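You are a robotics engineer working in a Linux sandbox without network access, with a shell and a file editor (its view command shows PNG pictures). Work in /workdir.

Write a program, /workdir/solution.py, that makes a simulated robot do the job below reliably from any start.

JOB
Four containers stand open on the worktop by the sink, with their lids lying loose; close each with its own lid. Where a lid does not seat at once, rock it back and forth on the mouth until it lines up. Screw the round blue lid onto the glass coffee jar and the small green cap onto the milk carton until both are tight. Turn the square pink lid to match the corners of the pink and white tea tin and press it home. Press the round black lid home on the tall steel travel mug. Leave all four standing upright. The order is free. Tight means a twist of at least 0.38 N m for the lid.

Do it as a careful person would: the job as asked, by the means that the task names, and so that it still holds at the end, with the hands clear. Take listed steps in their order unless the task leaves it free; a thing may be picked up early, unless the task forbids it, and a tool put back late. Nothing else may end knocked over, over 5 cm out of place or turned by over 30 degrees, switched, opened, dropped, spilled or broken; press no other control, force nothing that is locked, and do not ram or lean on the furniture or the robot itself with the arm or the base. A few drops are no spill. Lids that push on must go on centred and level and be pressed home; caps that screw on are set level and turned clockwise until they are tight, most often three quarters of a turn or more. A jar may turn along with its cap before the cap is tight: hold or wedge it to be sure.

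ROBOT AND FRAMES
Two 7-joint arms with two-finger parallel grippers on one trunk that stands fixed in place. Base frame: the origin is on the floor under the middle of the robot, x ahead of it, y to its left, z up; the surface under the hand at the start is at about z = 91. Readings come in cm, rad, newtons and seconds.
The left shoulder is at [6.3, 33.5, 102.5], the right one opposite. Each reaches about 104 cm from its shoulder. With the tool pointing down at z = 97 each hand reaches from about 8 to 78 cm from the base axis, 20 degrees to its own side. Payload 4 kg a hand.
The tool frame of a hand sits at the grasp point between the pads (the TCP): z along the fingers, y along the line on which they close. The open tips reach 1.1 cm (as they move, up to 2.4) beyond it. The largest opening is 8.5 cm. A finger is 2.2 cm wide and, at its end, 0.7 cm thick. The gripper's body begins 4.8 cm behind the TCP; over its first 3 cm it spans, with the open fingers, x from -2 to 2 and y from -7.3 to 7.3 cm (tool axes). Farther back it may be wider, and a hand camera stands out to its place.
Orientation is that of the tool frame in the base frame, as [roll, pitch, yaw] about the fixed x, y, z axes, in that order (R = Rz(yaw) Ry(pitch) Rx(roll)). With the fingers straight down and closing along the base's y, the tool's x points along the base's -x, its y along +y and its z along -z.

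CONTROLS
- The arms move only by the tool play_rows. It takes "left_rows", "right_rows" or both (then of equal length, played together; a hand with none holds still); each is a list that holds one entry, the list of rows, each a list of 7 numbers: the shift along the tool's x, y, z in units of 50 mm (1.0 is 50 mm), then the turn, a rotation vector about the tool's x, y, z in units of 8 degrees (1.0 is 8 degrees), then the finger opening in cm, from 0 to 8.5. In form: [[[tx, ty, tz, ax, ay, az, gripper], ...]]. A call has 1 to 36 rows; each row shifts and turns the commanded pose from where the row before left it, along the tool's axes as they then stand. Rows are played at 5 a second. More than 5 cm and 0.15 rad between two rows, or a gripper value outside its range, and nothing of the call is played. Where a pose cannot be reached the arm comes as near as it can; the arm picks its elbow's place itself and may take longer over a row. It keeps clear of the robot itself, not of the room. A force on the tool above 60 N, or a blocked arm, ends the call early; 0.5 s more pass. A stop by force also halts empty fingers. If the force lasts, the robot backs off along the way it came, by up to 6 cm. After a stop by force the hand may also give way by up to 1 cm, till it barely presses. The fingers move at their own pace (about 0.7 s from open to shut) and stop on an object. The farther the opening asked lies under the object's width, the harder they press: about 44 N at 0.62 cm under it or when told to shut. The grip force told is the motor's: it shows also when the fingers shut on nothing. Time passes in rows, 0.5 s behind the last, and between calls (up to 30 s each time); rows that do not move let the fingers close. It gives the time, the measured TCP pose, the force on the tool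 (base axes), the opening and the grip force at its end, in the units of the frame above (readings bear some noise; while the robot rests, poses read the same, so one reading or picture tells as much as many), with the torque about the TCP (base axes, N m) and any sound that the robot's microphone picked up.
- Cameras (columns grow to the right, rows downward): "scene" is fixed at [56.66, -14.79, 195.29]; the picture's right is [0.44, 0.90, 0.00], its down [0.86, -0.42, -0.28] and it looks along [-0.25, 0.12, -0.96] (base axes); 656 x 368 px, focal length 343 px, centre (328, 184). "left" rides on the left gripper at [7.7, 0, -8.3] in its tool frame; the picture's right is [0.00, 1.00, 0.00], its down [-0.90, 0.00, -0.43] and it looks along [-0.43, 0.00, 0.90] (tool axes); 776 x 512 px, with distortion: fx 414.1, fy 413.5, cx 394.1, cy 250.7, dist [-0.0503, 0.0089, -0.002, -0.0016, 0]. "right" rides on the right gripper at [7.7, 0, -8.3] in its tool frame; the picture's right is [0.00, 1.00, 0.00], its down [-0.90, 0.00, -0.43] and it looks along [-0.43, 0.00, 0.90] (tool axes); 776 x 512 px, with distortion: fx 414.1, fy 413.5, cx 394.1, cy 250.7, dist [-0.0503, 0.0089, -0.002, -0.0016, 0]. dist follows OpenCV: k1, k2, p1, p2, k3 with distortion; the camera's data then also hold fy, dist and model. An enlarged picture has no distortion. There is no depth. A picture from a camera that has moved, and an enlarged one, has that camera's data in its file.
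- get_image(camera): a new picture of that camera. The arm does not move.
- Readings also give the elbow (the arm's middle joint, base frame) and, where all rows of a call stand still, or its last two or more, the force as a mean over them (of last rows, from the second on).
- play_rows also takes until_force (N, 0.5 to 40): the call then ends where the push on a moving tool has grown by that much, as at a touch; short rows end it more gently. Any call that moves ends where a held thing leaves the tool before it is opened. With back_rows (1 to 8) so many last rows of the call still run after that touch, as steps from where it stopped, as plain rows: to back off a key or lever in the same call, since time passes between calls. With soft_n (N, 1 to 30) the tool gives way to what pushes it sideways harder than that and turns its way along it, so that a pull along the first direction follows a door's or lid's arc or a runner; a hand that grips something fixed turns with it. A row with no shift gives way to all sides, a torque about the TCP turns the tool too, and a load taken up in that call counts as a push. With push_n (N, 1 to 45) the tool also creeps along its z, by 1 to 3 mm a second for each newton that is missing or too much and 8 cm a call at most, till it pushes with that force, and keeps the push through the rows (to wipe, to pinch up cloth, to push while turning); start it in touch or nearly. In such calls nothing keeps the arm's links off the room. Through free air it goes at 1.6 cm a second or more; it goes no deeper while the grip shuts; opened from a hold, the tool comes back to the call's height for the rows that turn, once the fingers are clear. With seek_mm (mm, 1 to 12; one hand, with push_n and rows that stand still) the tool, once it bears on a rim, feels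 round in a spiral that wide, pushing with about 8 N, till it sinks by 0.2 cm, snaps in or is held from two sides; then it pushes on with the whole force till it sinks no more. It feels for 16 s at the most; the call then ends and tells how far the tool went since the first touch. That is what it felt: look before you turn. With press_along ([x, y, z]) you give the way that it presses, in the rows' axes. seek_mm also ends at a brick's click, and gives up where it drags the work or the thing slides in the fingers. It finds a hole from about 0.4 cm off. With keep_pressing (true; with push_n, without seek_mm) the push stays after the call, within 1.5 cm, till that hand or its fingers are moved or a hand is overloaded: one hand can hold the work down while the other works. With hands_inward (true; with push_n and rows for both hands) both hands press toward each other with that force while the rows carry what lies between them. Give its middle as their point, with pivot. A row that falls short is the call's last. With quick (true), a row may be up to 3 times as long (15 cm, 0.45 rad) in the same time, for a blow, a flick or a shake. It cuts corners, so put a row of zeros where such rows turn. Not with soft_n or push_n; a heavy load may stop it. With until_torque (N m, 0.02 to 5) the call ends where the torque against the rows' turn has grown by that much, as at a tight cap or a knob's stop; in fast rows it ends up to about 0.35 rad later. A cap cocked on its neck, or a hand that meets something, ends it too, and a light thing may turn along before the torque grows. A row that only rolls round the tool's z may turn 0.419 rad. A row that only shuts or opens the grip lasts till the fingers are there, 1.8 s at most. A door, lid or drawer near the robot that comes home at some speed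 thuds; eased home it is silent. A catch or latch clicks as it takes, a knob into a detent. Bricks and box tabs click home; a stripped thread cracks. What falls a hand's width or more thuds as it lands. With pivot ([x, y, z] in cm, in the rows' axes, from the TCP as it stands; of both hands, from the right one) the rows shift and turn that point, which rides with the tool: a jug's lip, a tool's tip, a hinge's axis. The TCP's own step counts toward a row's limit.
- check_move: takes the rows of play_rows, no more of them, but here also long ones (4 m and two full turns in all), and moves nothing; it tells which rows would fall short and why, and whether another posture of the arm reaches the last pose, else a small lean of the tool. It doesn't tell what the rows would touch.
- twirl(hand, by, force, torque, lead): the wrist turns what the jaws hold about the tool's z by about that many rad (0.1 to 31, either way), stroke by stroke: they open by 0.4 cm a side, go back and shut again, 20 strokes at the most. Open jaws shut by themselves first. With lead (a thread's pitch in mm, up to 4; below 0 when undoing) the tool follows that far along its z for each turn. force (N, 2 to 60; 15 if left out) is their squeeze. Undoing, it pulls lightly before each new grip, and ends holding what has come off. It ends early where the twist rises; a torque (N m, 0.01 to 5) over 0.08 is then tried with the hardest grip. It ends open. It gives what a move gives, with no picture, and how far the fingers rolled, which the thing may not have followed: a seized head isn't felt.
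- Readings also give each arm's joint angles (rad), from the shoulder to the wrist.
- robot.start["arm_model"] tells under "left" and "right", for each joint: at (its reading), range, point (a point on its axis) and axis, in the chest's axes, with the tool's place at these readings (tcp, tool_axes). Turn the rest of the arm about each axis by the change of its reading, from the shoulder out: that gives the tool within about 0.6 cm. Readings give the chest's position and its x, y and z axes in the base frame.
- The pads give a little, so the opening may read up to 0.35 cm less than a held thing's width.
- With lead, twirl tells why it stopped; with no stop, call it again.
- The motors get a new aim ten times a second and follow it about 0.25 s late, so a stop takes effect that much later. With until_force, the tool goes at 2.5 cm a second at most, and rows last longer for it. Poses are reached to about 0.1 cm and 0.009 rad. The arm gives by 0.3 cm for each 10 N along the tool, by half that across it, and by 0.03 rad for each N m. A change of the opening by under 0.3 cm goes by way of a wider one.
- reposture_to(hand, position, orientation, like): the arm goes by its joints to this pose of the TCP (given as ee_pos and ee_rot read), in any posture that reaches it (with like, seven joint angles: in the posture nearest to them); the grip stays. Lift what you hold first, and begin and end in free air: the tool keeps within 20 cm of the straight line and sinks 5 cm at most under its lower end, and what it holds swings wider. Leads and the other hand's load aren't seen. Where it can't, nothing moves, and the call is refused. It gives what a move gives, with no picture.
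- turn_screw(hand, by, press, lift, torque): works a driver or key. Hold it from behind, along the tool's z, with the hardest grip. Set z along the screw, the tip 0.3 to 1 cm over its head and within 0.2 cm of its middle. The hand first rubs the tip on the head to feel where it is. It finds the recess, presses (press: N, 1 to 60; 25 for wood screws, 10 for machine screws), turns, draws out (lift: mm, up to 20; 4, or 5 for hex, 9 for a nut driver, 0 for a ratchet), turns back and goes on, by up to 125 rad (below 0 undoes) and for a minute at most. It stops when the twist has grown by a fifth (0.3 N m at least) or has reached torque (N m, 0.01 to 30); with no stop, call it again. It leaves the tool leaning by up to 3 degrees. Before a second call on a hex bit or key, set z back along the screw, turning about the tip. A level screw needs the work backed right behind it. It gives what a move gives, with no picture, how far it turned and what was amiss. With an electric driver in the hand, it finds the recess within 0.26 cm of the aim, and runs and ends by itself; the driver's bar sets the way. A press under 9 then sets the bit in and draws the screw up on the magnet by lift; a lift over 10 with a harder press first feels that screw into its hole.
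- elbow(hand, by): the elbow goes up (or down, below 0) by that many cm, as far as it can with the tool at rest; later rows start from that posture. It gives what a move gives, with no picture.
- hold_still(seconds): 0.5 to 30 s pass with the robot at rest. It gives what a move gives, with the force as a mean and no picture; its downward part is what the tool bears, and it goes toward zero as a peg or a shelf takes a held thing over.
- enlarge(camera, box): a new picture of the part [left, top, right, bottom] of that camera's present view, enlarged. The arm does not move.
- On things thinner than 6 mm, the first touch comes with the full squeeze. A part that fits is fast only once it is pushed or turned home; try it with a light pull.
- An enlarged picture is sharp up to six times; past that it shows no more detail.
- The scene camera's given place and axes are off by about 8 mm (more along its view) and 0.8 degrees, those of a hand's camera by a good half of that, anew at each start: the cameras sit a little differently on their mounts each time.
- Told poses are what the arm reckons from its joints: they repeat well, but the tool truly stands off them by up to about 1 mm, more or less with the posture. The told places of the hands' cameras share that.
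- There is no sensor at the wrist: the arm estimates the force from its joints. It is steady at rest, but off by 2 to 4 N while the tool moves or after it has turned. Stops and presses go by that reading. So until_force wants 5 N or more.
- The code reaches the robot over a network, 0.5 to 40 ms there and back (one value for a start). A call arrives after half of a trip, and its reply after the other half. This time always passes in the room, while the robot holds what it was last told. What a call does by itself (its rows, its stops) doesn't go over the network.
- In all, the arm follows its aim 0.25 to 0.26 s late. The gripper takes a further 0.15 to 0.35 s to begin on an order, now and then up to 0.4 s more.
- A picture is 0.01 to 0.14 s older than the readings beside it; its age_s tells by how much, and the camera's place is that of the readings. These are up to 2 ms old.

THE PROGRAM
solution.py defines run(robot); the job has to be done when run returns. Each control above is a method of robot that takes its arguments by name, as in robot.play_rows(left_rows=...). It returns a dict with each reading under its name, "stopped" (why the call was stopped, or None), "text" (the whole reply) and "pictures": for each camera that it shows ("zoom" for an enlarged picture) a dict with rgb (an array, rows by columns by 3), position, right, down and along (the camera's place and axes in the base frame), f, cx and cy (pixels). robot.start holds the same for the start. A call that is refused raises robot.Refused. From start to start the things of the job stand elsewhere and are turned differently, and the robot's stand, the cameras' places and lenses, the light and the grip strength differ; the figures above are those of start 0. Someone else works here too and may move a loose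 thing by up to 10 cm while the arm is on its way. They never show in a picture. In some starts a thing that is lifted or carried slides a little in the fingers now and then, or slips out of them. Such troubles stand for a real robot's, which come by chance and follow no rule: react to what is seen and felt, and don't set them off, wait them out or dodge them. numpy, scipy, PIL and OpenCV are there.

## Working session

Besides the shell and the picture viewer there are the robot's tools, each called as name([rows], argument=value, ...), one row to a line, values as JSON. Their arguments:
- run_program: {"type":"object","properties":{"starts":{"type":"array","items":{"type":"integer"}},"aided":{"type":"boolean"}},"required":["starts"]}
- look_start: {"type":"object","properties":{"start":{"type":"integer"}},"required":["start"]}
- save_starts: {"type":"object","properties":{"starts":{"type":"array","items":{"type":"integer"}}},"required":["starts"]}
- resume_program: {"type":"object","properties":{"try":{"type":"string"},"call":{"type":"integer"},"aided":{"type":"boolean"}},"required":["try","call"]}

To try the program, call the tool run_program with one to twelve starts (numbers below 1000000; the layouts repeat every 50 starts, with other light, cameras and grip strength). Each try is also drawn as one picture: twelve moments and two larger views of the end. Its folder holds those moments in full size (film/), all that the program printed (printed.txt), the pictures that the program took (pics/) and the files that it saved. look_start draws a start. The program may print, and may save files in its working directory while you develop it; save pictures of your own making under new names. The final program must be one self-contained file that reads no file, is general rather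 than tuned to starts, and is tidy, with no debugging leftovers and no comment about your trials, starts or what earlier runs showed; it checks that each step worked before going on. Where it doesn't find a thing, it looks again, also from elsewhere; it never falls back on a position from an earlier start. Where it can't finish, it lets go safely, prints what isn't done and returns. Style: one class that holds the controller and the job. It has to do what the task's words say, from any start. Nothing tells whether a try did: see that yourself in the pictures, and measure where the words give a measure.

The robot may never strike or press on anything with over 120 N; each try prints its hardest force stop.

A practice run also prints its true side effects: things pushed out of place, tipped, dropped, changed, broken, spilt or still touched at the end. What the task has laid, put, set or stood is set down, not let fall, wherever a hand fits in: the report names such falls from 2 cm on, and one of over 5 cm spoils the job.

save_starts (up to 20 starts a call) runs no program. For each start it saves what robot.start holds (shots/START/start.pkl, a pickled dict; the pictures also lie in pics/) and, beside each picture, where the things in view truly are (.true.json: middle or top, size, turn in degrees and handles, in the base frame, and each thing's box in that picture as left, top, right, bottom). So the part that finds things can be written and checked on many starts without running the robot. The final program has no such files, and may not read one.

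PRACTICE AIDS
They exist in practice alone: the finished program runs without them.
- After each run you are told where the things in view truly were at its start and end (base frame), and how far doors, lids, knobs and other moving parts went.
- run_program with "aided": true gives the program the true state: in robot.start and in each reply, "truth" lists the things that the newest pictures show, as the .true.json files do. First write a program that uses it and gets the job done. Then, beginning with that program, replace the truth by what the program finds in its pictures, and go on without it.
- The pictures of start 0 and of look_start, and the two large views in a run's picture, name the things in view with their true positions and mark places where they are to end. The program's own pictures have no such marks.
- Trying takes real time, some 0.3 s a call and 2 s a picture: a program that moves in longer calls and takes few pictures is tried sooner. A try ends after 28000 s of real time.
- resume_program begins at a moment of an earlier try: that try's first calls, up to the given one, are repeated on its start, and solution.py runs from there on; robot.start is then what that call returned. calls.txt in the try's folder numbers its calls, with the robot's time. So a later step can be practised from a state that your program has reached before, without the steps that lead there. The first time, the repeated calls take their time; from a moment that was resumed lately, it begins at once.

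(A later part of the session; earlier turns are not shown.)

```bash
cd /workdir && python3 -c "
import json,pickle
for i in range(20):
    d=pickle.load(open(f'shots/{i}/start.pkl','rb'))
    p=d['pictures']
    print('---',i,d['left_ee_pos'],d['right_ee_pos'],d['left_ee_rot'],p['scene']['position'],p['scene']['f'],p['left']['f'],p['left']['rgb'].shape,d['chest position'])
    seen={}
    for c in ['scene','left','right']:
        for t in json.load(open(f'shots/{i}/pics/000_{c}.true.json'))['things']:
            seen.setdefault((t['name'],tuple(t['centre'])),[t,''])[1]+=c[0]
    for t,c in seen.values(): print('  ',t['name'][:12],t['centre'],t.get('size'),t.get('yaw'),t.get('foot_top_z'),c)
"
```

```text
--- 0 [35.85, 11.36, 122.41] [30.14, -22.58, 122.35] [3.141, 0.0, 3.141] [ 56.66 -14.79 195.29] 342.8 414.1 (512, 776, 3) [0.01, 0.01, 102.5]
   coffee jar [38.0, 4.4, 99.1] [8.0, 8.0, 16.3] 65.0 [91.0, 107.3] slr
   tea tin [58.0, -27.3, 96.6] [7.4, 7.4, 11.3] -4.0 [91.0, 102.3] slr
   long life mi [50.8, -14.5, 101.1] [9.0, 6.1, 20.3] 93.0 [91.0, 111.3] slr
   travel mug [53.8, 5.3, 98.6] [8.0, 7.8, 15.3] 71.0 [91.0, 106.3] slr
   lid [30.0, -28.0, 91.9] [8.2, 8.2, 1.8] 90.0 [91.0, 92.8] slr
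   lid [28.0, -14.0, 92.3] [6.6, 6.5, 2.6] 90.0 [91.0, 93.6] slr
   lid [28.0, 16.0, 92.5] [8.2, 8.2, 3.0] 90.0 [91.0, 94.0] slr
   lid [28.0, 0.0, 91.5] [2.7, 2.7, 1.1] 90.0 [91.0, 92.1] slr
   washing-up l [66.7, -29.2, 109.4] None None None slr
   lid [72.0, -9.2, 112.0] [3.2, 3.2, 1.3] 90.0 [111.3, 112.6] slr
--- 1 [34.48, 15.03, 122.41] [31.97, -19.84, 122.41] [3.142, 0.0, -3.141] [  3.24  -1.41 150.28] 245.0 414.1 (512, 776, 3) [0.0, 0.0, 102.48]
   coffee jar [58.2, -14.0, 99.1] [8.0, 8.0, 16.3] -150.0 [91.0, 107.3] slr
   tea tin [66.6, -29.8, 96.6] [7.4, 7.4, 11.3] -22.0 [91.0, 102.3] slr
   long life mi [55.0, -1.7, 101.1] [9.0, 6.1, 20.3] -78.0 [91.0, 111.3] slr
   travel mug [75.1, 22.8, 98.6] [8.0, 7.8, 15.3] -33.0 [91.0, 106.3] slr
   lid [38.0, 21.0, 92.5] [8.2, 8.2, 3.0] 90.0 [91.0, 94.0] slr
   lid [40.0, -23.0, 91.9] [8.2, 8.2, 1.8] 90.0 [91.0, 92.8] slr
   lid [38.0, -9.0, 92.3] [6.6, 6.5, 2.6] 90.0 [91.0, 93.6] slr
   lid [38.0, 5.0, 91.5] [2.7, 2.7, 1.1] 90.0 [91.0, 92.1] slr
--- 2 [36.14, 10.33, 122.41] [32.92, -18.23, 122.47] [3.141, 0.0, 3.14] [ 61.57 -16.41 195.16] 344.6 414.1 (512, 776, 3) [0.0, 0.01, 102.47]
   coffee jar [52.2, -19.3, 99.1] [8.0, 8.0, 16.3] 179.0 [91.0, 107.3] slr
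   tea tin [70.6, -18.1, 96.6] [7.4, 7.4, 11.3] 104.0 [91.0, 102.3] slr
   long life mi [60.0, 3.4, 101.1] [9.0, 6.1, 20.3] 80.0 [91.0, 111.3] slr
   travel mug [51.3, 22.2, 98.6] [8.0, 7.8, 15.3] 58.0 [91.0, 106.3] slr
   lid [38.0, -14.0, 92.3] [6.6, 6.5, 2.6] 90.0 [91.0, 93.6] slr
   lid [38.0, 16.0, 92.5] [8.2, 8.2, 3.0] 90.0 [91.0, 94.0] slr
   lid [38.0, 0.0, 91.5] [2.7, 2.7, 1.1] 90.0 [91.0, 92.1] slr
   lid [40.0, -28.0, 91.9] [8.2, 8.2, 1.8] 90.0 [91.0, 92.8] slr
--- 3 [34.84, 14.18, 122.39] [33.01, -18.06, 122.36] [3.141, 0.0, -3.141] [  3.77   1.46 151.3 ] 294.9 414.1 (512, 776, 3) [0.03, -0.01, 102.48]
   coffee jar [58.0, -12.5, 99.1] [8.0, 8.0, 16.3] 43.0 [91.0, 107.3] slr
   tea tin [66.1, -24.7, 96.6] [7.4, 7.4, 11.3] -25.0 [91.0, 102.3] slr
   long life mi [69.3, 8.8, 101.1] [9.0, 6.1, 20.3] -120.0 [91.0, 111.3] slr
   travel mug [51.5, 23.3, 98.6] [8.0, 7.8, 15.3] 39.0 [91.0, 106.3] slr
   lid [38.0, 21.0, 92.5] [8.2, 8.2, 3.0] 90.0 [91.0, 94.0] slr
   lid [38.0, -9.0, 92.3] [6.6, 6.5, 2.6] 90.0 [91.0, 93.6] slr
   lid [40.0, -23.0, 91.9] [8.2, 8.2, 1.8] 90.0 [91.0, 92.8] slr
   lid [38.0, 5.0, 91.5] [2.7, 2.7, 1.1] 90.0 [91.0, 92.1] slr
--- 4 [35.3, 13.01, 122.39] [34.45, -15.14, 122.39] [-3.141, 0.0, -3.142] [  2.78  -2.29 149.86] 227.1 414.1 (512, 776, 3) [0.02, -0.0, 102.47]
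   coffee jar [46.3, -1.9, 99.1] [8.0, 8.0, 16.3] -170.0 [91.0, 107.3] slr
   tea tin [55.3, -19.7, 96.6] [7.4, 7.4, 11.3] -119.0 [91.0, 102.3] slr
   long life mi [48.5, 18.9, 101.1] [9.0, 6.1, 20.3] 79.0 [91.0, 111.3] slr
   travel mug [61.4, 16.3, 98.6] [8.0, 7.8, 15.3] 148.0 [91.0, 106.3] slr
   lid [33.0, -9.0, 92.3] [6.6, 6.5, 2.6] 90.0 [91.0, 93.6] slr
   lid [33.0, 21.0, 92.5] [8.2, 8.2, 3.0] 90.0 [91.0, 94.0] slr
   lid [35.0, -23.0, 91.9] [8.2, 8.2, 1.8] 90.0 [91.0, 92.8] slr
   lid [33.0, 5.0, 91.5] [2.7, 2.7, 1.1] 90.0 [91.0, 92.1] slr
--- 5 [34.05, 16.24, 124.88] [35.36, -12.83, 122.41] [3.141, 0.002, -3.138] [  2.02  -2.09 148.79] 251.2 414.1 (512, 776, 3) [-0.0, 0.0, 102.49]
   coffee jar [40.2, -7.8, 99.1] [8.0, 8.0, 16.3] 79.0 [91.0, 107.3] slr
   tea tin [39.2, -22.7, 96.6] [7.4, 7.4, 11.3] 88.0 [91.0, 102.3] slr
   long life mi [57.1, 18.6, 101.1] [9.0, 6.1, 20.3] -110.0 [91.0, 111.3] slr
   travel mug [46.4, 5.0, 98.6] [8.0, 7.8, 15.3] -142.0 [91.0, 106.3] slr
   lid [30.0, -18.0, 91.9] [8.2, 8.2, 1.8] 90.0 [91.0, 92.8] slr
   lid [28.0, -4.0, 92.3] [6.6, 6.5, 2.6] 90.0 [91.0, 93.6] slr
   lid [28.0, 10.0, 91.5] [2.7, 2.7, 1.1] 90.0 [91.0, 92.1] slr
   lid [28.0, 26.0, 92.5] [8.2, 8.2, 3.0] 90.0 [91.0, 94.0] slr
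   washing-up l [66.7, -24.4, 109.4] None None None slr
   lid [72.0, -4.4, 112.0] [3.2, 3.2, 1.3] 90.0 [111.3, 112.6] slr
   washing-up l [67.8, -24.4, 98.6] [7.6, 6.4, 15.2] 90.0 [91.0, 106.2] slr
   water bottle [72.0, -4.4, 101.6] [6.4, 6.4, 21.3] 90.0 [91.0, 112.3] slr
--- 6 [36.6, 8.66, 122.4] [30.41, -22.25, 122.44] [3.142, 0.0, -3.141] [  3.52  -2.24 149.65] 226.2 414.1 (512, 776, 3) [0.0, -0.02, 102.46]
   coffee jar [62.3, -22.3, 99.1] [8.0, 8.0, 16.3] -135.0 [91.0, 107.3] slr
   tea tin [62.1, -34.3, 96.6] [7.4, 7.4, 11.3] 112.0 [91.0, 102.3] slr
   long life mi [47.1, 1.3, 101.1] [9.0, 6.1, 20.3] 150.0 [91.0, 111.3] slr
   travel mug [61.3, 8.6, 98.6] [8.0, 7.8, 15.3] -151.0 [91.0, 106.3] slr
   lid [33.0, -14.0, 92.3] [6.6, 6.5, 2.6] 90.0 [91.0, 93.6] slr
   lid [33.0, 16.0, 92.5] [8.2, 8.2, 3.0] 90.0 [91.0, 94.0] slr
   lid [35.0, -28.0, 91.9] [8.2, 8.2, 1.8] 90.0 [91.0, 92.8] slr
   lid [33.0, 0.0, 91.5] [2.7, 2.7, 1.1] 90.0 [91.0, 92.1] slr
   washing-up l [71.7, -32.5, 109.4] None None None slr
--- 7 [35.98, 11.12, 122.39] [33.06, -17.92, 122.39] [3.141, 0.0, -3.138] [ 66.79  -1.15 194.47] 419.0 414.1 (512, 776, 3) [0.01, 0.01, 102.47]
   coffee jar [45.5, -7.7, 99.1] [8.0, 8.0, 16.3] 162.0 [91.0, 107.3] slr
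   tea tin [48.0, -24.1, 96.6] [7.4, 7.4, 11.3] 162.0 [91.0, 102.3] slr
   long life mi [48.1, 8.1, 101.1] [9.0, 6.1, 20.3] 106.0 [91.0, 111.3] slr
   travel mug [60.8, 8.9, 98.6] [8.0, 7.8, 15.3] -156.0 [91.0, 106.3] slr
   lid [30.0, -18.0, 91.9] [8.2, 8.2, 1.8] 90.0 [91.0, 92.8] slr
   lid [28.0, 10.0, 91.5] [2.7, 2.7, 1.1] 90.0 [91.0, 92.1] slr
   lid [28.0, -4.0, 92.3] [6.6, 6.5, 2.6] 90.0 [91.0, 93.6] slr
   lid [28.0, 26.0, 92.5] [8.2, 8.2, 3.0] 90.0 [91.0, 94.0] slr
   washing-up l [66.7, -18.3, 109.4] None None None slr
   lid [72.0, 1.7, 112.0] [3.2, 3.2, 1.3] 90.0 [111.3, 112.6] slr
   washing-up l [67.8, -18.3, 98.6] [7.6, 6.4, 15.2] 90.0 [91.0, 106.2] slr
   water bottle [72.0, 1.7, 101.6] [6.4, 6.4, 21.3] 90.0 [91.0, 112.3] slr
--- 8 [37.12, 5.99, 122.4] [33.95, -16.12, 122.42] [-3.142, 0.0, 3.14] [ 40.31 -68.17 174.88] 505.5 414.1 (512, 776, 3) [0.0, -0.01, 102.48]
   coffee jar [50.4, -15.6, 99.1] [8.0, 8.0, 16.3] -9.0 [91.0, 107.3] slr
   tea tin [66.4, -26.2, 96.6] [7.4, 7.4, 11.3] -51.0 [91.0, 102.3] slr
   long life mi [77.3, 0.0, 101.1] [9.0, 6.1, 20.3] -59.0 [91.0, 111.3] slr
   travel mug [59.8, 7.7, 98.6] [8.0, 7.8, 15.3] -93.0 [91.0, 106.3] slr
   lid [38.0, -14.0, 92.3] [6.6, 6.5, 2.6] 90.0 [91.0, 93.6] slr
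   lid [38.0, 0.0, 91.5] [2.7, 2.7, 1.1] 90.0 [91.0, 92.1] slr
   lid [38.0, 16.0, 92.5] [8.2, 8.2, 3.0] 90.0 [91.0, 94.0] slr
   lid [40.0, -28.0, 91.9] [8.2, 8.2, 1.8] 90.0 [91.0, 92.8] slr
--- 9 [35.31, 12.89, 124.68] [33.11, -17.9, 122.41] [-3.141, -0.002, 3.141] [  2.75  -0.6  149.39] 268.4 414.1 (512, 776, 3) [0.02, -0.01, 102.48]
   coffee jar [49.1, -9.2, 99.1] [8.0, 8.0, 16.3] -141.0 [91.0, 107.3] slr
   tea tin [53.0, -34.7, 96.6] [7.4, 7.4, 11.3] 111.0 [91.0, 102.3] slr
   long life mi [49.4, 5.0, 101.1] [9.0, 6.1, 20.3] -126.0 [91.0, 111.3] slr
   travel mug [46.5, 21.1, 98.6] [8.0, 7.8, 15.3] 138.0 [91.0, 106.3] slr
   lid [28.0, -14.0, 92.3] [6.6, 6.5, 2.6] 90.0 [91.0, 93.6] slr
   lid [30.0, -28.0, 91.9] [8.2, 8.2, 1.8] 90.0 [91.0, 92.8] slr
   washing-up l [61.7, -25.0, 109.4] None None None slr
   lid [28.0, 16.0, 92.5] [8.2, 8.2, 3.0] 90.0 [91.0, 94.0] slr
   lid [28.0, 0.0, 91.5] [2.7, 2.7, 1.1] 90.0 [91.0, 92.1] slr
   lid [67.0, -5.0, 112.0] [3.2, 3.2, 1.3] 90.0 [111.3, 112.6] slr
   washing-up l [62.8, -25.0, 98.6] [7.6, 6.4, 15.2] 90.0 [91.0, 106.2] slr
   water bottle [67.0, -5.0, 101.6] [6.4, 6.4, 21.3] 90.0 [91.0, 112.3] slr
--- 10 [35.44, 51.87, 122.39] [33.26, -17.55, 122.38] [-3.141, 0.0, -3.142] [  3.8   -1.59 151.45] 243.0 414.1 (512, 776, 3) [0.01, -0.01, 102.48]
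   coffee jar [72.1, -0.3, 99.1] [8.0, 8.0, 16.3] -155.0 [91.0, 107.3] slr
   tea tin [66.2, -34.6, 96.6] [7.4, 7.4, 11.3] -63.0 [91.0, 102.3] slr
   long life mi [66.5, -16.3, 101.1] [9.0, 6.1, 20.3] -5.0 [91.0, 111.3] slr
   travel mug [53.8, 1.0, 98.6] [8.0, 7.8, 15.3] 80.0 [91.0, 106.3] slr
   lid [38.0, -14.0, 92.3] [6.6, 6.5, 2.6] 90.0 [91.0, 93.6] slr
   lid [40.0, -28.0, 91.9] [8.2, 8.2, 1.8] 90.0 [91.0, 92.8] slr
   lid [38.0, 0.0, 91.5] [2.7, 2.7, 1.1] 90.0 [91.0, 92.1] slr
--- 11 [34.81, 14.21, 122.38] [35.56, -12.38, 122.45] [3.141, 0.0, -3.141] [  2.17   1.74 148.86] 286.4 414.1 (512, 776, 3) [-0.0, -0.01, 102.47]
   coffee jar [62.3, 9.8, 99.1] [8.0, 8.0, 16.3] -64.0 [91.0, 107.3] slr
   tea tin [57.7, -13.7, 96.6] [7.4, 7.4, 11.3] 150.0 [91.0, 102.3] slr
   long life mi [43.9, 7.4, 101.1] [9.0, 6.1, 20.3] 157.0 [91.0, 111.3] slr
   travel mug [59.9, 24.7, 98.6] [8.0, 7.8, 15.3] 11.0 [91.0, 106.3] slr
   lid [33.0, -9.0, 92.3] [6.6, 6.5, 2.6] 90.0 [91.0, 93.6] slr
   lid [33.0, 21.0, 92.5] [8.2, 8.2, 3.0] 90.0 [91.0, 94.0] slr
   lid [35.0, -23.0, 91.9] [8.2, 8.2, 1.8] 90.0 [91.0, 92.8] slr
   lid [33.0, 5.0, 91.5] [2.7, 2.7, 1.1] 90.0 [91.0, 92.1] slr
   washing-up l [67.5, -20.0, 109.4] None None None slr
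   lid [72.8, 0.0, 112.0] [3.2, 3.2, 1.3] 90.0 [111.3, 112.6] slr
   washing-up l [68.6, -20.0, 98.6] [7.6, 6.4, 15.2] 90.0 [91.0, 106.2] slr
--- 12 [34.5, 14.99, 122.37] [32.41, -19.19, 122.39] [-3.141, 0.0, 3.142] [  6.56   5.71 192.19] 383.5 414.1 (512, 776, 3) [-0.03, -0.0, 102.49]
   coffee jar [41.4, -16.1, 99.1] [8.0, 8.0, 16.3] 87.0 [91.0, 107.3] slr
   tea tin [55.0, -15.4, 96.6] [7.4, 7.4, 11.3] -131.0 [91.0, 102.3] slr
   long life mi [42.5, 8.2, 101.1] [9.0, 6.1, 20.3] 145.0 [91.0, 111.3] slr
   travel mug [60.7, 12.3, 98.6] [8.0, 7.8, 15.3] -98.0 [91.0, 106.3] slr
   lid [30.0, -23.0, 91.9] [8.2, 8.2, 1.8] 90.0 [91.0, 92.8] slr
   lid [28.0, 21.0, 92.5] [8.2, 8.2, 3.0] 90.0 [91.0, 94.0] slr
   lid [28.0, -9.0, 92.3] [6.6, 6.5, 2.6] 90.0 [91.0, 93.6] slr
   lid [28.0, 5.0, 91.5] [2.7, 2.7, 1.1] 90.0 [91.0, 92.1] slr
   washing-up l [66.7, -25.7, 109.4] None None None slr
   lid [72.0, -5.7, 112.0] [3.2, 3.2, 1.3] 90.0 [111.3, 112.6] slr
   washing-up l [67.8, -25.7, 98.6] [7.6, 6.4, 15.2] 90.0 [91.0, 106.2] slr
--- 13 [35.29, 12.96, 122.39] [34.84, -14.27, 122.41] [-3.142, 0.0, -3.142] [  3.74   0.67 151.06] 244.1 414.1 (512, 776, 3) [0.0, -0.0, 102.47]
   coffee jar [45.2, 0.9, 99.1] [8.0, 8.0, 16.3] -95.0 [91.0, 107.3] slr
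   tea tin [58.5, -26.4, 96.6] [7.4, 7.4, 11.3] -19.0 [91.0, 102.3] slr
   long life mi [62.7, -1.8, 101.1] [9.0, 6.1, 20.3] -72.0 [91.0, 111.3] slr
   travel mug [50.9, 26.5, 98.6] [8.0, 7.8, 15.3] 119.0 [91.0, 106.3] slr
   lid [38.0, -9.0, 92.3] [6.6, 6.5, 2.6] 90.0 [91.0, 93.6] slr
   lid [38.0, 21.0, 92.5] [8.2, 8.2, 3.0] 90.0 [91.0, 94.0] slr
   lid [38.0, 5.0, 91.5] [2.7, 2.7, 1.1] 90.0 [91.0, 92.1] slr
   lid [40.0, -23.0, 91.9] [8.2, 8.2, 1.8] 90.0 [91.0, 92.8] slr
--- 14 [35.23, 13.14, 122.37] [33.45, -17.16, 122.39] [-3.141, 0.0, 3.141] [ 63.79 -60.56 168.33] 462.8 414.1 (512, 776, 3) [0.01, 0.0, 102.47]
   coffee jar [48.3, -11.1, 99.1] [8.0, 8.0, 16.3] 67.0 [91.0, 107.3] slr
   tea tin [54.0, -26.0, 96.6] [7.4, 7.4, 11.3] 81.0 [91.0, 102.3] slr
   long life mi [60.8, 3.2, 101.1] [9.0, 6.1, 20.3] -37.0 [91.0, 111.3] slr
   travel mug [56.4, 20.2, 98.6] [8.0, 7.8, 15.3] 155.0 [91.0, 106.3] slr
   lid [30.0, -23.0, 91.9] [8.2, 8.2, 1.8] 90.0 [91.0, 92.8] slr
   lid [28.0, -9.0, 92.3] [6.6, 6.5, 2.6] 90.0 [91.0, 93.6] slr
   lid [28.0, 21.0, 92.5] [8.2, 8.2, 3.0] 90.0 [91.0, 94.0] slr
   lid [28.0, 5.0, 91.5] [2.7, 2.7, 1.1] 90.0 [91.0, 92.1] slr
   washing-up l [66.7, -27.5, 109.4] None None None slr
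   lid [72.0, -7.5, 112.0] [3.2, 3.2, 1.3] 90.0 [111.3, 112.6] slr
   washing-up l [67.8, -27.5, 98.6] [7.6, 6.4, 15.2] 90.0 [91.0, 106.2] slr
--- 15 [35.96, 11.02, 122.41] [34.21, -15.63, 122.4] [-3.141, 0.0, 3.142] [ 48.27   5.48 198.  ] 464.4 414.1 (512, 776, 3) [-0.02, -0.02, 102.46]
   coffee jar [65.3, -1.2, 99.1] [8.0, 8.0, 16.3] 67.0 [91.0, 107.3] slr
   tea tin [58.9, -24.4, 96.6] [7.4, 7.4, 11.3] 85.0 [91.0, 102.3] slr
   long life mi [47.7, 1.1, 101.1] [9.0, 6.1, 20.3] 23.0 [91.0, 111.3] slr
   travel mug [53.8, 12.8, 98.6] [8.0, 7.8, 15.3] 84.0 [91.0, 106.3] slr
   lid [33.0, -9.0, 92.3] [6.6, 6.5, 2.6] 90.0 [91.0, 93.6] slr
   lid [35.0, -23.0, 91.9] [8.2, 8.2, 1.8] 90.0 [91.0, 92.8] slr
   lid [33.0, 5.0, 91.5] [2.7, 2.7, 1.1] 90.0 [91.0, 92.1] slr
   lid [33.0, 21.0, 92.5] [8.2, 8.2, 3.0] 90.0 [91.0, 94.0] slr
   washing-up l [71.7, -26.0, 109.4] None None None slr
--- 16 [35.76, 11.66, 122.45] [33.99, -16.1, 122.4] [-3.141, 0.0, -3.14] [  3.17   0.51 150.  ] 225.1 414.1 (512, 776, 3) [0.02, -0.01, 102.47]
   coffee jar [61.2, -11.8, 99.1] [8.0, 8.0, 16.3] 156.0 [91.0, 107.3] slr
   tea tin [62.6, -28.0, 96.6] [7.4, 7.4, 11.3] -134.0 [91.0, 102.3] slr
   long life mi [56.3, 2.8, 101.1] [9.0, 6.1, 20.3] -169.0 [91.0, 111.3] slr
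   travel mug [63.9, 18.1, 98.6] [8.0, 7.8, 15.3] 59.0 [91.0, 106.3] slr
   lid [33.0, -9.0, 92.3] [6.6, 6.5, 2.6] 90.0 [91.0, 93.6] slr
   lid [35.0, -23.0, 91.9] [8.2, 8.2, 1.8] 90.0 [91.0, 92.8] slr
   lid [33.0, 21.0, 92.5] [8.2, 8.2, 3.0] 90.0 [91.0, 94.0] slr
   lid [33.0, 5.0, 91.5] [2.7, 2.7, 1.1] 90.0 [91.0, 92.1] slr
   washing-up l [71.7, -25.3, 109.4] None None None slr
--- 17 [36.66, 8.34, 122.39] [33.57, -16.97, 122.36] [3.141, 0.0, -3.141] [  2.5    1.63 149.24] 277.8 414.1 (512, 776, 3) [0.01, 0.01, 102.49]
   coffee jar [43.5, -10.2, 99.1] [8.0, 8.0, 16.3] 115.0 [91.0, 107.3] slr
   tea tin [60.9, -21.1, 96.6] [7.4, 7.4, 11.3] 135.0 [91.0, 102.3] slr
   long life mi [65.9, 2.6, 101.1] [9.0, 6.1, 20.3] -151.0 [91.0, 111.3] slr
   travel mug [52.3, 7.4, 98.6] [8.0, 7.8, 15.3] 56.0 [91.0, 106.3] slr
   lid [33.0, -9.0, 92.3] [6.6, 6.5, 2.6] 90.0 [91.0, 93.6] slr
   lid [35.0, -23.0, 91.9] [8.2, 8.2, 1.8] 90.0 [91.0, 92.8] slr
   lid [33.0, 5.0, 91.5] [2.7, 2.7, 1.1] 90.0 [91.0, 92.1] slr
   lid [33.0, 21.0, 92.5] [8.2, 8.2, 3.0] 90.0 [91.0, 94.0] slr
   washing-up l [71.7, -26.7, 109.4] None None None slr
   lid [77.0, -6.7, 112.0] [3.2, 3.2, 1.3] 90.0 [111.3, 112.6] slr
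--- 18 [34.06, 16.02, 122.41] [34.2, -15.64, 122.42] [-3.142, 0.0, -3.14] [  2.98 -81.65 195.74] 505.5 414.1 (512, 776, 3) [0.01, 0.0, 102.47]
   coffee jar [58.3, 6.8, 99.1] [8.0, 8.0, 16.3] -46.0 [91.0, 107.3] slr
   tea tin [53.6, -26.0, 96.6] [7.4, 7.4, 11.3] 7.0 [91.0, 102.3] slr
   long life mi [62.1, -11.3, 101.1] [9.0, 6.1, 20.3] 100.0 [91.0, 111.3] slr
   travel mug [67.0, 20.3, 98.6] [8.0, 7.8, 15.3] 111.0 [91.0, 106.3] slr
   lid [33.0, -9.0, 92.3] [6.6, 6.5, 2.6] 90.0 [91.0, 93.6] slr
   lid [33.0, 21.0, 92.5] [8.2, 8.2, 3.0] 90.0 [91.0, 94.0] slr
   lid [35.0, -23.0, 91.9] [8.2, 8.2, 1.8] 90.0 [91.0, 92.8] slr
   lid [33.0, 5.0, 91.5] [2.7, 2.7, 1.1] 90.0 [91.0, 92.1] slr
   washing-up l [71.7, -26.1, 109.4] None None None slr
--- 19 [33.05, 18.01, 122.37] [35.96, -11.0, 122.4] [3.141, 0.0, 3.142] [ 54.23  -7.78 199.37] 395.4 414.1 (512, 776, 3) [0.01, -0.0, 102.47]
   coffee jar [65.9, -1.1, 99.1] [8.0, 8.0, 16.3] -178.0 [91.0, 107.3] slr
   tea tin [55.0, -23.6, 96.6] [7.4, 7.4, 11.3] 52.0 [91.0, 102.3] slr
   long life mi [77.2, 25.7, 101.1] [9.0, 6.1, 20.3] 112.0 [91.0, 111.3] slr
   travel mug [64.5, 25.7, 98.6] [8.0, 7.8, 15.3] -101.0 [91.0, 106.3] slr
   lid [38.0, -9.0, 92.3] [6.6, 6.5, 2.6] 90.0 [91.0, 93.6] slr
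   lid [38.0, 21.0, 92.5] [8.2, 8.2, 3.0] 90.0 [91.0, 94.0] slr
   lid [40.0, -23.0, 91.9] [8.2, 8.2, 1.8] 90.0 [91.0, 92.8] slr
   lid [38.0, 5.0, 91.5] [2.7, 2.7, 1.1] 90.0 [91.0, 92.1] slr
```

```bash
cd /workdir && cat > lib.py <<'EOF'
import numpy as np, pickle, os
from scipy.spatial.transform import Rotation as Rot
DOWN=np.diag([-1.,1.,-1.])
def Rz(a): return Rot.from_euler('z',a).as_matrix()
def Ry(a): return Rot.from_euler('y',a).as_matrix()
def Rx(a): return Rot.from_euler('x',a).as_matrix()
def ori(yaw=0,tilt=0):
    """tilt>0: fingers point outward (camera below)"""
    return Rz(np.radians(yaw))@Ry(-np.radians(tilt))@DOWN
class Dev:
    def __init__(s,robot):
        s.r=robot; s.last=robot.start; s.grip={h:min(8.5,robot.start[h+'_gripper_width']) for h in('left','right')}; s.shots=[]
    def pose(s,h):
        return np.array(s.last[h+'_ee_pos']),Rot.from_euler('xyz',s.last[h+'_ee_rot']).as_matrix()
    def show(s,h,tag=''):
        L=s.last
        extra=[l for l in L['text'].split('\n') if not l.startswith(('left_','right_','chest','time','truth'))]
        print(tag,'t',L['time'],L[h+'_ee_pos'],L[h+'_ee_rot'],'F',L[h+'_force'],'T',L[h+'_wrist_torque'],'w',L[h+'_gripper_width'],L[h+'_finger_force'],'|',L['stopped'],extra)
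    def rows(s,h,way,step=4.5,astep=0.14,start=None):
        p,R=start or s.pose(h); out=[]
        for q,Q in way:
            q=np.array(q,float); Q=R if Q is None else Q
            rv=Rot.from_matrix(R.T@Q).as_rotvec()
            n=max(1,int(np.ceil(max(np.linalg.norm(q-p)/step,np.linalg.norm(rv)/astep))))
            d=(q-p)/n
            for i in range(n):
                out.append([*map(float,R.T@d/5),*map(float,rv/n/np.radians(8)),float(s.grip[h])])
                R=R@Rot.from_rotvec(rv/n).as_matrix()
            p=q
        return out
    def play(s,h,rows,**k):
        for i in range(0,len(rows),36):
            s.last=s.r.play_rows(**{h+'_rows':[rows[i:i+36]]},**k)
            if s.last['stopped']: break
        return s.last
    def move(s,h,q,Q=None,step=4.5,astep=0.14,**k):
        return s.play(h,s.rows(h,[(q,Q)],step,astep),**k)
    def setgrip(s,h,w,n=1,**k):
        s.grip[h]=w
        return s.play(h,[[0,0,0,0,0,0,w]]*n,**k)
    def pic(s,h,tag='',box=None):
        r=s.r.get_image(camera=h) if box is None else s.r.enlarge(camera=h,box=box)
        p=r['pictures'][h if box is None else 'zoom']
        s.shots.append(dict(cam=h,tag=tag,pic=p,pose=s.pose(h) if h!='scene' else None,truth=r.get('truth'),box=box))
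        return r
    def save(s,name='shots.pkl'):
        pickle.dump(s.shots,open(name,'wb'))
def things(truth):
    out={}
    if isinstance(truth,dict): truth=truth.get('things',truth)
    for t in truth:
        n=t['name']; sz=t.get('size')
        if n=='lid':
            k={(8.2,1.8):'pink',(6.6,2.6):'blue',(8.2,3.0):'black',(2.7,1.1):'green'}.get((sz[0],sz[2]))
        else: k={'coffee jar':'jar','tea tin':'tin','long life milk carton':'carton','travel mug':'mug'}.get(n)
        if k: out[k]=t
    return out
EOF
cat > solution.py <<'EOF'
import sys,os
print(os.getcwd(),os.listdir('.'))
sys.path.insert(0,'/workdir')
from lib import *
def run(robot):
    d=Dev(robot)
    print(robot.start['truth'])
    T=things(robot.start['truth'])
    h='right'
    d.move('left',[25,40,122],ori()); d.show('left')
    for n in ['pink','blue','green','black']:
        c=np.array(T[n]['centre'])
        d.move(h,[c[0]-2,c[1],122],ori()); d.show(h)
        if n!='green':
            d.move(h,[c[0],c[1],100],ori()); d.show(h)
        else: d.move(h,[c[0]-3,c[1],100],ori())
        r=d.pic(h,n); print(r.keys(), r['text'])
        d.move(h,[c[0]-2,c[1],122],ori())
    for n in ['jar','carton','tin']:
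        c=np.array(T[n]['centre'])
        d.move(h,[c[0],c[1],118],ori()); d.show(h)
        d.pic(h,n)
        r=d.pic(h,n,box=[200,100,588,356]); print({k:v for k,v in r['pictures']['zoom'].items() if k!='rgb'},r['pictures']['zoom']['rgb'].shape)
    d.save()
EOF
```

```text
(no output)
```

run_program(starts=[0], aided=true)

```text
start 0: the program ran to its end; ended at 27 s after 26 calls; force stops 0; side effects: none; picture: runs/002_start0/film.png
truly, at the start (base frame, cm): coffee jar middle [38.0, 4.4, 99.1], turned 65.0 degrees; tea tin middle [58.0, -27.3, 96.6], turned -4.0 degrees; long life milk carton middle [50.8, -14.5, 101.1], turned 93.0 degrees; travel mug middle [53.8, 5.3, 98.6], turned 71.0 degrees; lid middle [30.0, -28.0, 91.9], turned 90.0 degrees; lid middle [28.0, -14.0, 92.3], turned 90.0 degrees; lid middle [28.0, 16.0, 92.5], turned 90.0 degrees; lid middle [28.0, 0.0, 91.5], turned 90.0 degrees; washing-up liquid pump middle [66.7, -29.2, 109.4], slid to -0.0 (shut 0.0, open 1.3); lid middle [72.0, -9.2, 112.0], turned 90.0 degrees
truly, at the end (base frame, cm): coffee jar middle [38.0, 4.4, 99.1], turned 65.0 degrees; tea tin middle [58.0, -27.3, 96.6], turned -4.0 degrees; long life milk carton middle [50.8, -14.5, 101.1], turned 93.0 degrees; travel mug middle [53.8, 5.3, 98.6], turned 71.0 degrees; washing-up liquid pump middle [66.7, -29.2, 109.4], slid to -0.0 (shut 0.0, open 1.3); washing-up liquid middle [67.8, -29.2, 98.6], turned 90.0 degrees; lid middle [72.0, -9.2, 112.0], turned 90.0 degrees; water bottle middle [72.0, -9.2, 101.6], turned 90.0 degrees; sponge middle [72.0, -20.2, 92.6]; plug middle [72.2, -47.1, 92.6], turned -90.0 degrees; lid middle [28.0, 16.0, 92.5], turned 90.0 degrees;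 lid middle [30.0, -28.0, 91.9], turned 90.0 degrees; lid middle [28.0, -14.0, 92.3], turned 90.0 degrees
truly, parts that move: washing-up liquid pump slides from 0 (shut) to 13 (open) mm: -0 at the start, -0 to -0 on the way, -0 at the end; top left service counter drawer slides from 0 (shut) to 475 (open) mm: 0 at the start, 0 to 0 on the way, 0 at the end
.142] F [-0.6, -0.5, 0.9] T [-0.03, -0.23, -0.05] w 8.52 0.1 | None ["right joints allow a turn about the tool's z of: [5.411, -1.396]"]
 t 9.0 [27.9, -14.01, 100.08] [3.14, -0.003, 3.14] F [0.6, 1.9, 0.5] T [-0.21, -0.14, -0.13] w 8.52 0.1 | None ["right joints allow a turn about the tool's z of: [5.411, -0.524]"]
dict_keys(['stopped', 'text', 'taken', 'truth', 'pictures']) taken
 t 11.8 [25.98, 0.04, 121.91] [-3.135, -0.001, -3.136] F [-1.0, 0.6, 0.9] T [-0.13, -0.19, 0.0] w 8.52 0.1 | None ["right joints allow a turn about the tool's z of: [5.76, -0.873]"]
dict_keys(['stopped', 'text', 'taken', 'truth', 'pictures']) taken
 t 18.4 [25.98, 13.01, 121.88] [-3.141, -0.004, -3.138] F [-0.4, 0.9, 1.4] T [0.01, -0.17, -0.15] w 8.52 0.0 | None ['right hand out of reach, approached as far as the arm can: row 4 (row 4: joint 6 at its end (1 is at the shoulder); short by 3.0 cm and 0.0 rad)', "right joints allow a turn about the tool's z of: [5.061, -1.047]"]
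 t 20.0 [28.1, 16.06, 100.01] [3.135, 0.0, 3.138] F [-0.8, 1.3, 1.4] T [-0.07, -0.15, 0.1] w 8.52 0.2 | None ["right joints allow a turn about the tool's z of: [4.887, -1.571]"]
dict_keys(['stopped', 'text', 'taken', 'truth', 'pictures']) taken
 t 23.8 [38.07, 4.36, 117.94] [3.138, 0.002, 3.136] F [0.1, 2.6, 2.1] T [-0.46, -0.09, 0.15] w 8.52 0.1 | None ["right joints allow a turn about the tool's z of: [5.76, -0.698]"]
{'position': array([ 30.31,   4.26, 126.14]), 'right': array([0.0052, 1.    , 0.0042]), 'down': array([ 0.9017, -0.0065,  0.4323]), 'along': array([ 0.4323,  0.0015, -0.9017]), 'f': 815.0, 'cx': 386.9, 'cy': 301.5, 'age_s': 0.021} (513, 776, 3)
 t 25.5 [50.79, -14.48, 118.1] [-3.14, -0.005, -3.14] F [0.1, 0.5, 0.8] T [-0.04, -0.1, 0.1] w 8.52 0.0 | None ["right joints allow a turn about the tool's z of: [6.283, -0.175]"]
{'position': array([ 43.09, -14.58, 126.31]), 'right': array([-0.0016,  1.    , -0.0013]), 'down': array([0.9044, 0.0019, 0.4266]), 'along': array([ 4.266e-01, -5.000e-04, -9.044e-01]), 'f': 815.0, 'cx': 386.9, 'cy': 301.5, 'age_s': 0.025} (513, 776, 3)
 t 26.8 [58.08, -27.34, 117.93] [-3.138, -0.005, -3.141] F [0.1, 3.1, 0.0] T [-0.22, -0.17, -0.05] w 8.52 0.1 | None ["right joints allow a turn about the tool's z of: [6.283, 0.0]"]
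{'position': array([ 50.37, -27.45, 126.16]), 'right': array([-9.0e-04,  1.0e+00, -1.6e-03]), 'down': array([0.9045, 0.0015, 0.4266]), 'along': array([ 0.4266, -0.0011, -0.9045]), 'f': 815.0, 'cx': 386.9, 'cy': 301.5, 'age_s': 0.027} (513, 776, 3)
```

```bash
cd /workdir && ls -R runs/002_start0 | head -60; head -c 1500 runs/002_start0/printed.txt; cat runs/002_start0/calls.txt | head -8
```

```text
runs/002_start0:
calls.txt
film
film.png
pics
printed.txt
shots.pkl
solution.py

runs/002_start0/film:
00_0s.png
01_0s.png
02_6s.png
03_6s.png
04_12s.png
05_12s.png
06_18s.png
07_18s.png
08_24s.png
09_24s.png
10_27s.png
11_27s.png

runs/002_start0/pics:
000_left.json
000_left.png
000_right.json
000_right.png
000_scene.json
000_scene.png
004_right.json
004_right.png
009_right.json
009_right.png
014_right.json
014_right.png
019_right.json
019_right.png
023_right.json
023_right.png
024_zoom.json
024_zoom.png
026_right.json
026_right.png
027_zoom.json
027_zoom.png
029_right.json
029_right.png
030_zoom.json
030_zoom.png
/workdir/runs/002_start0 ['.link', 'solution.py', 'printed.txt', 'pics']
[{'name': 'coffee jar', 'centre': [38.0, 4.4, 99.1], 'size': [8.0, 8.0, 16.3], 'yaw': 65.0, 'tilt': 0, 'foot_top_z': [91.0, 107.3]}, {'name': 'tea tin', 'centre': [58.0, -27.3, 96.6], 'size': [7.4, 7.4, 11.3], 'yaw': -4.0, 'tilt': 0, 'foot_top_z': [91.0, 102.3]}, {'name': 'long life milk carton', 'centre': [50.8, -14.5, 101.1], 'size': [9.0, 6.1, 20.3], 'yaw': 93.0, 'tilt': 0, 'foot_top_z': [91.0, 111.3]}, {'name': 'travel mug', 'centre': [53.8, 5.3, 98.6], 'size': [8.0, 7.8, 15.3], 'yaw': 71.0, 'tilt': 0, 'foot_top_z': [91.0, 106.3]}, {'name': 'lid', 'centre': [30.0, -28.0, 91.9], 'size': [8.2, 8.2, 1.8], 'yaw': 90.0, 'tilt': 0, 'foot_top_z': [91.0, 92.8]}, {'name': 'lid', 'centre': [28.0,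 -14.0, 92.3], 'size': [6.6, 6.5, 2.6], 'yaw': 90.0, 'tilt': 0, 'foot_top_z': [91.0, 93.6]}, {'name': 'lid', 'centre': [28.0, 16.0, 92.5], 'size': [8.2, 8.2, 3.0], 'yaw': 90.0, 'tilt': 0, 'foot_top_z': [91.0, 94.0]}, {'name': 'lid', 'centre': [28.0, 0.0, 91.5], 'size': [2.7, 2.7, 1.1], 'yaw': 90.0, 'tilt': 0, 'foot_top_z': [91.0, 92.1]}, {'name': 'washing-up liquid pump', 'centre': [66.7, -29.2, 109.4], 'handles': [[67.8, -29.2, 110.5]], 'moves': 'slides', 'axis': [0.0, 0.0, -1.0], 'now': -0.0, 'shut_open': [0.0, 1.3]}, {'name': 'lid', 'centre': [72.0, -9.2, 112.0], 'size': [3.2, 3.2, 1.3], 'yaw': 90.0, 'tilt': 0, 'foot_top_z': [111.3, 112.6]}]
 t 2.1 [25.0, 40.07, 121.94] [-3.136, 0.002, 3.14] F [1.0, -0.9, -0.8] T [01 2.1 s play_rows
2 3.0 s play_rows
3 4.5 s play_rows
4 4.5 s get_image
5 6.0 s play_rows
6 7.3 s play_rows
7 9.0 s play_rows
8 9.0 s get_image
```

```bash
cd /workdir && cat > mont.py <<'EOF'
import cv2,numpy as np,sys
def mont(ims,out,cols=2,w=None):
    ims=[cv2.imread(i) if isinstance(i,str) else i for i in ims]
    w=w or ims[0].shape[1]; h=int(round(ims[0].shape[0]*w/ims[0].shape[1]))
    ims=[cv2.resize(i,(w,h),interpolation=cv2.INTER_AREA if i.shape[1]>w else cv2.INTER_CUBIC) for i in ims]
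    while len(ims)%cols: ims.append(np.zeros_like(ims[0]))
    cv2.imwrite(out,np.vstack([np.hstack(ims[i:i+cols]) for i in range(0,len(ims),cols)]))
if __name__=='__main__':
    mont(sys.argv[4:],sys.argv[1],int(sys.argv[2]),int(sys.argv[3]))
EOF
P=runs/002_start0/pics; python3 mont.py tmp/a.png 2 776 $P/004_right.png $P/009_right.png $P/014_right.png $P/019_right.png;  python3 mont.py tmp/b.png 2 776 $P/023_right.png $P/024_zoom.png $P/026_right.png $P/027_zoom.png $P/029_right.png $P/030_zoom.png
```

```text
(no output)
```

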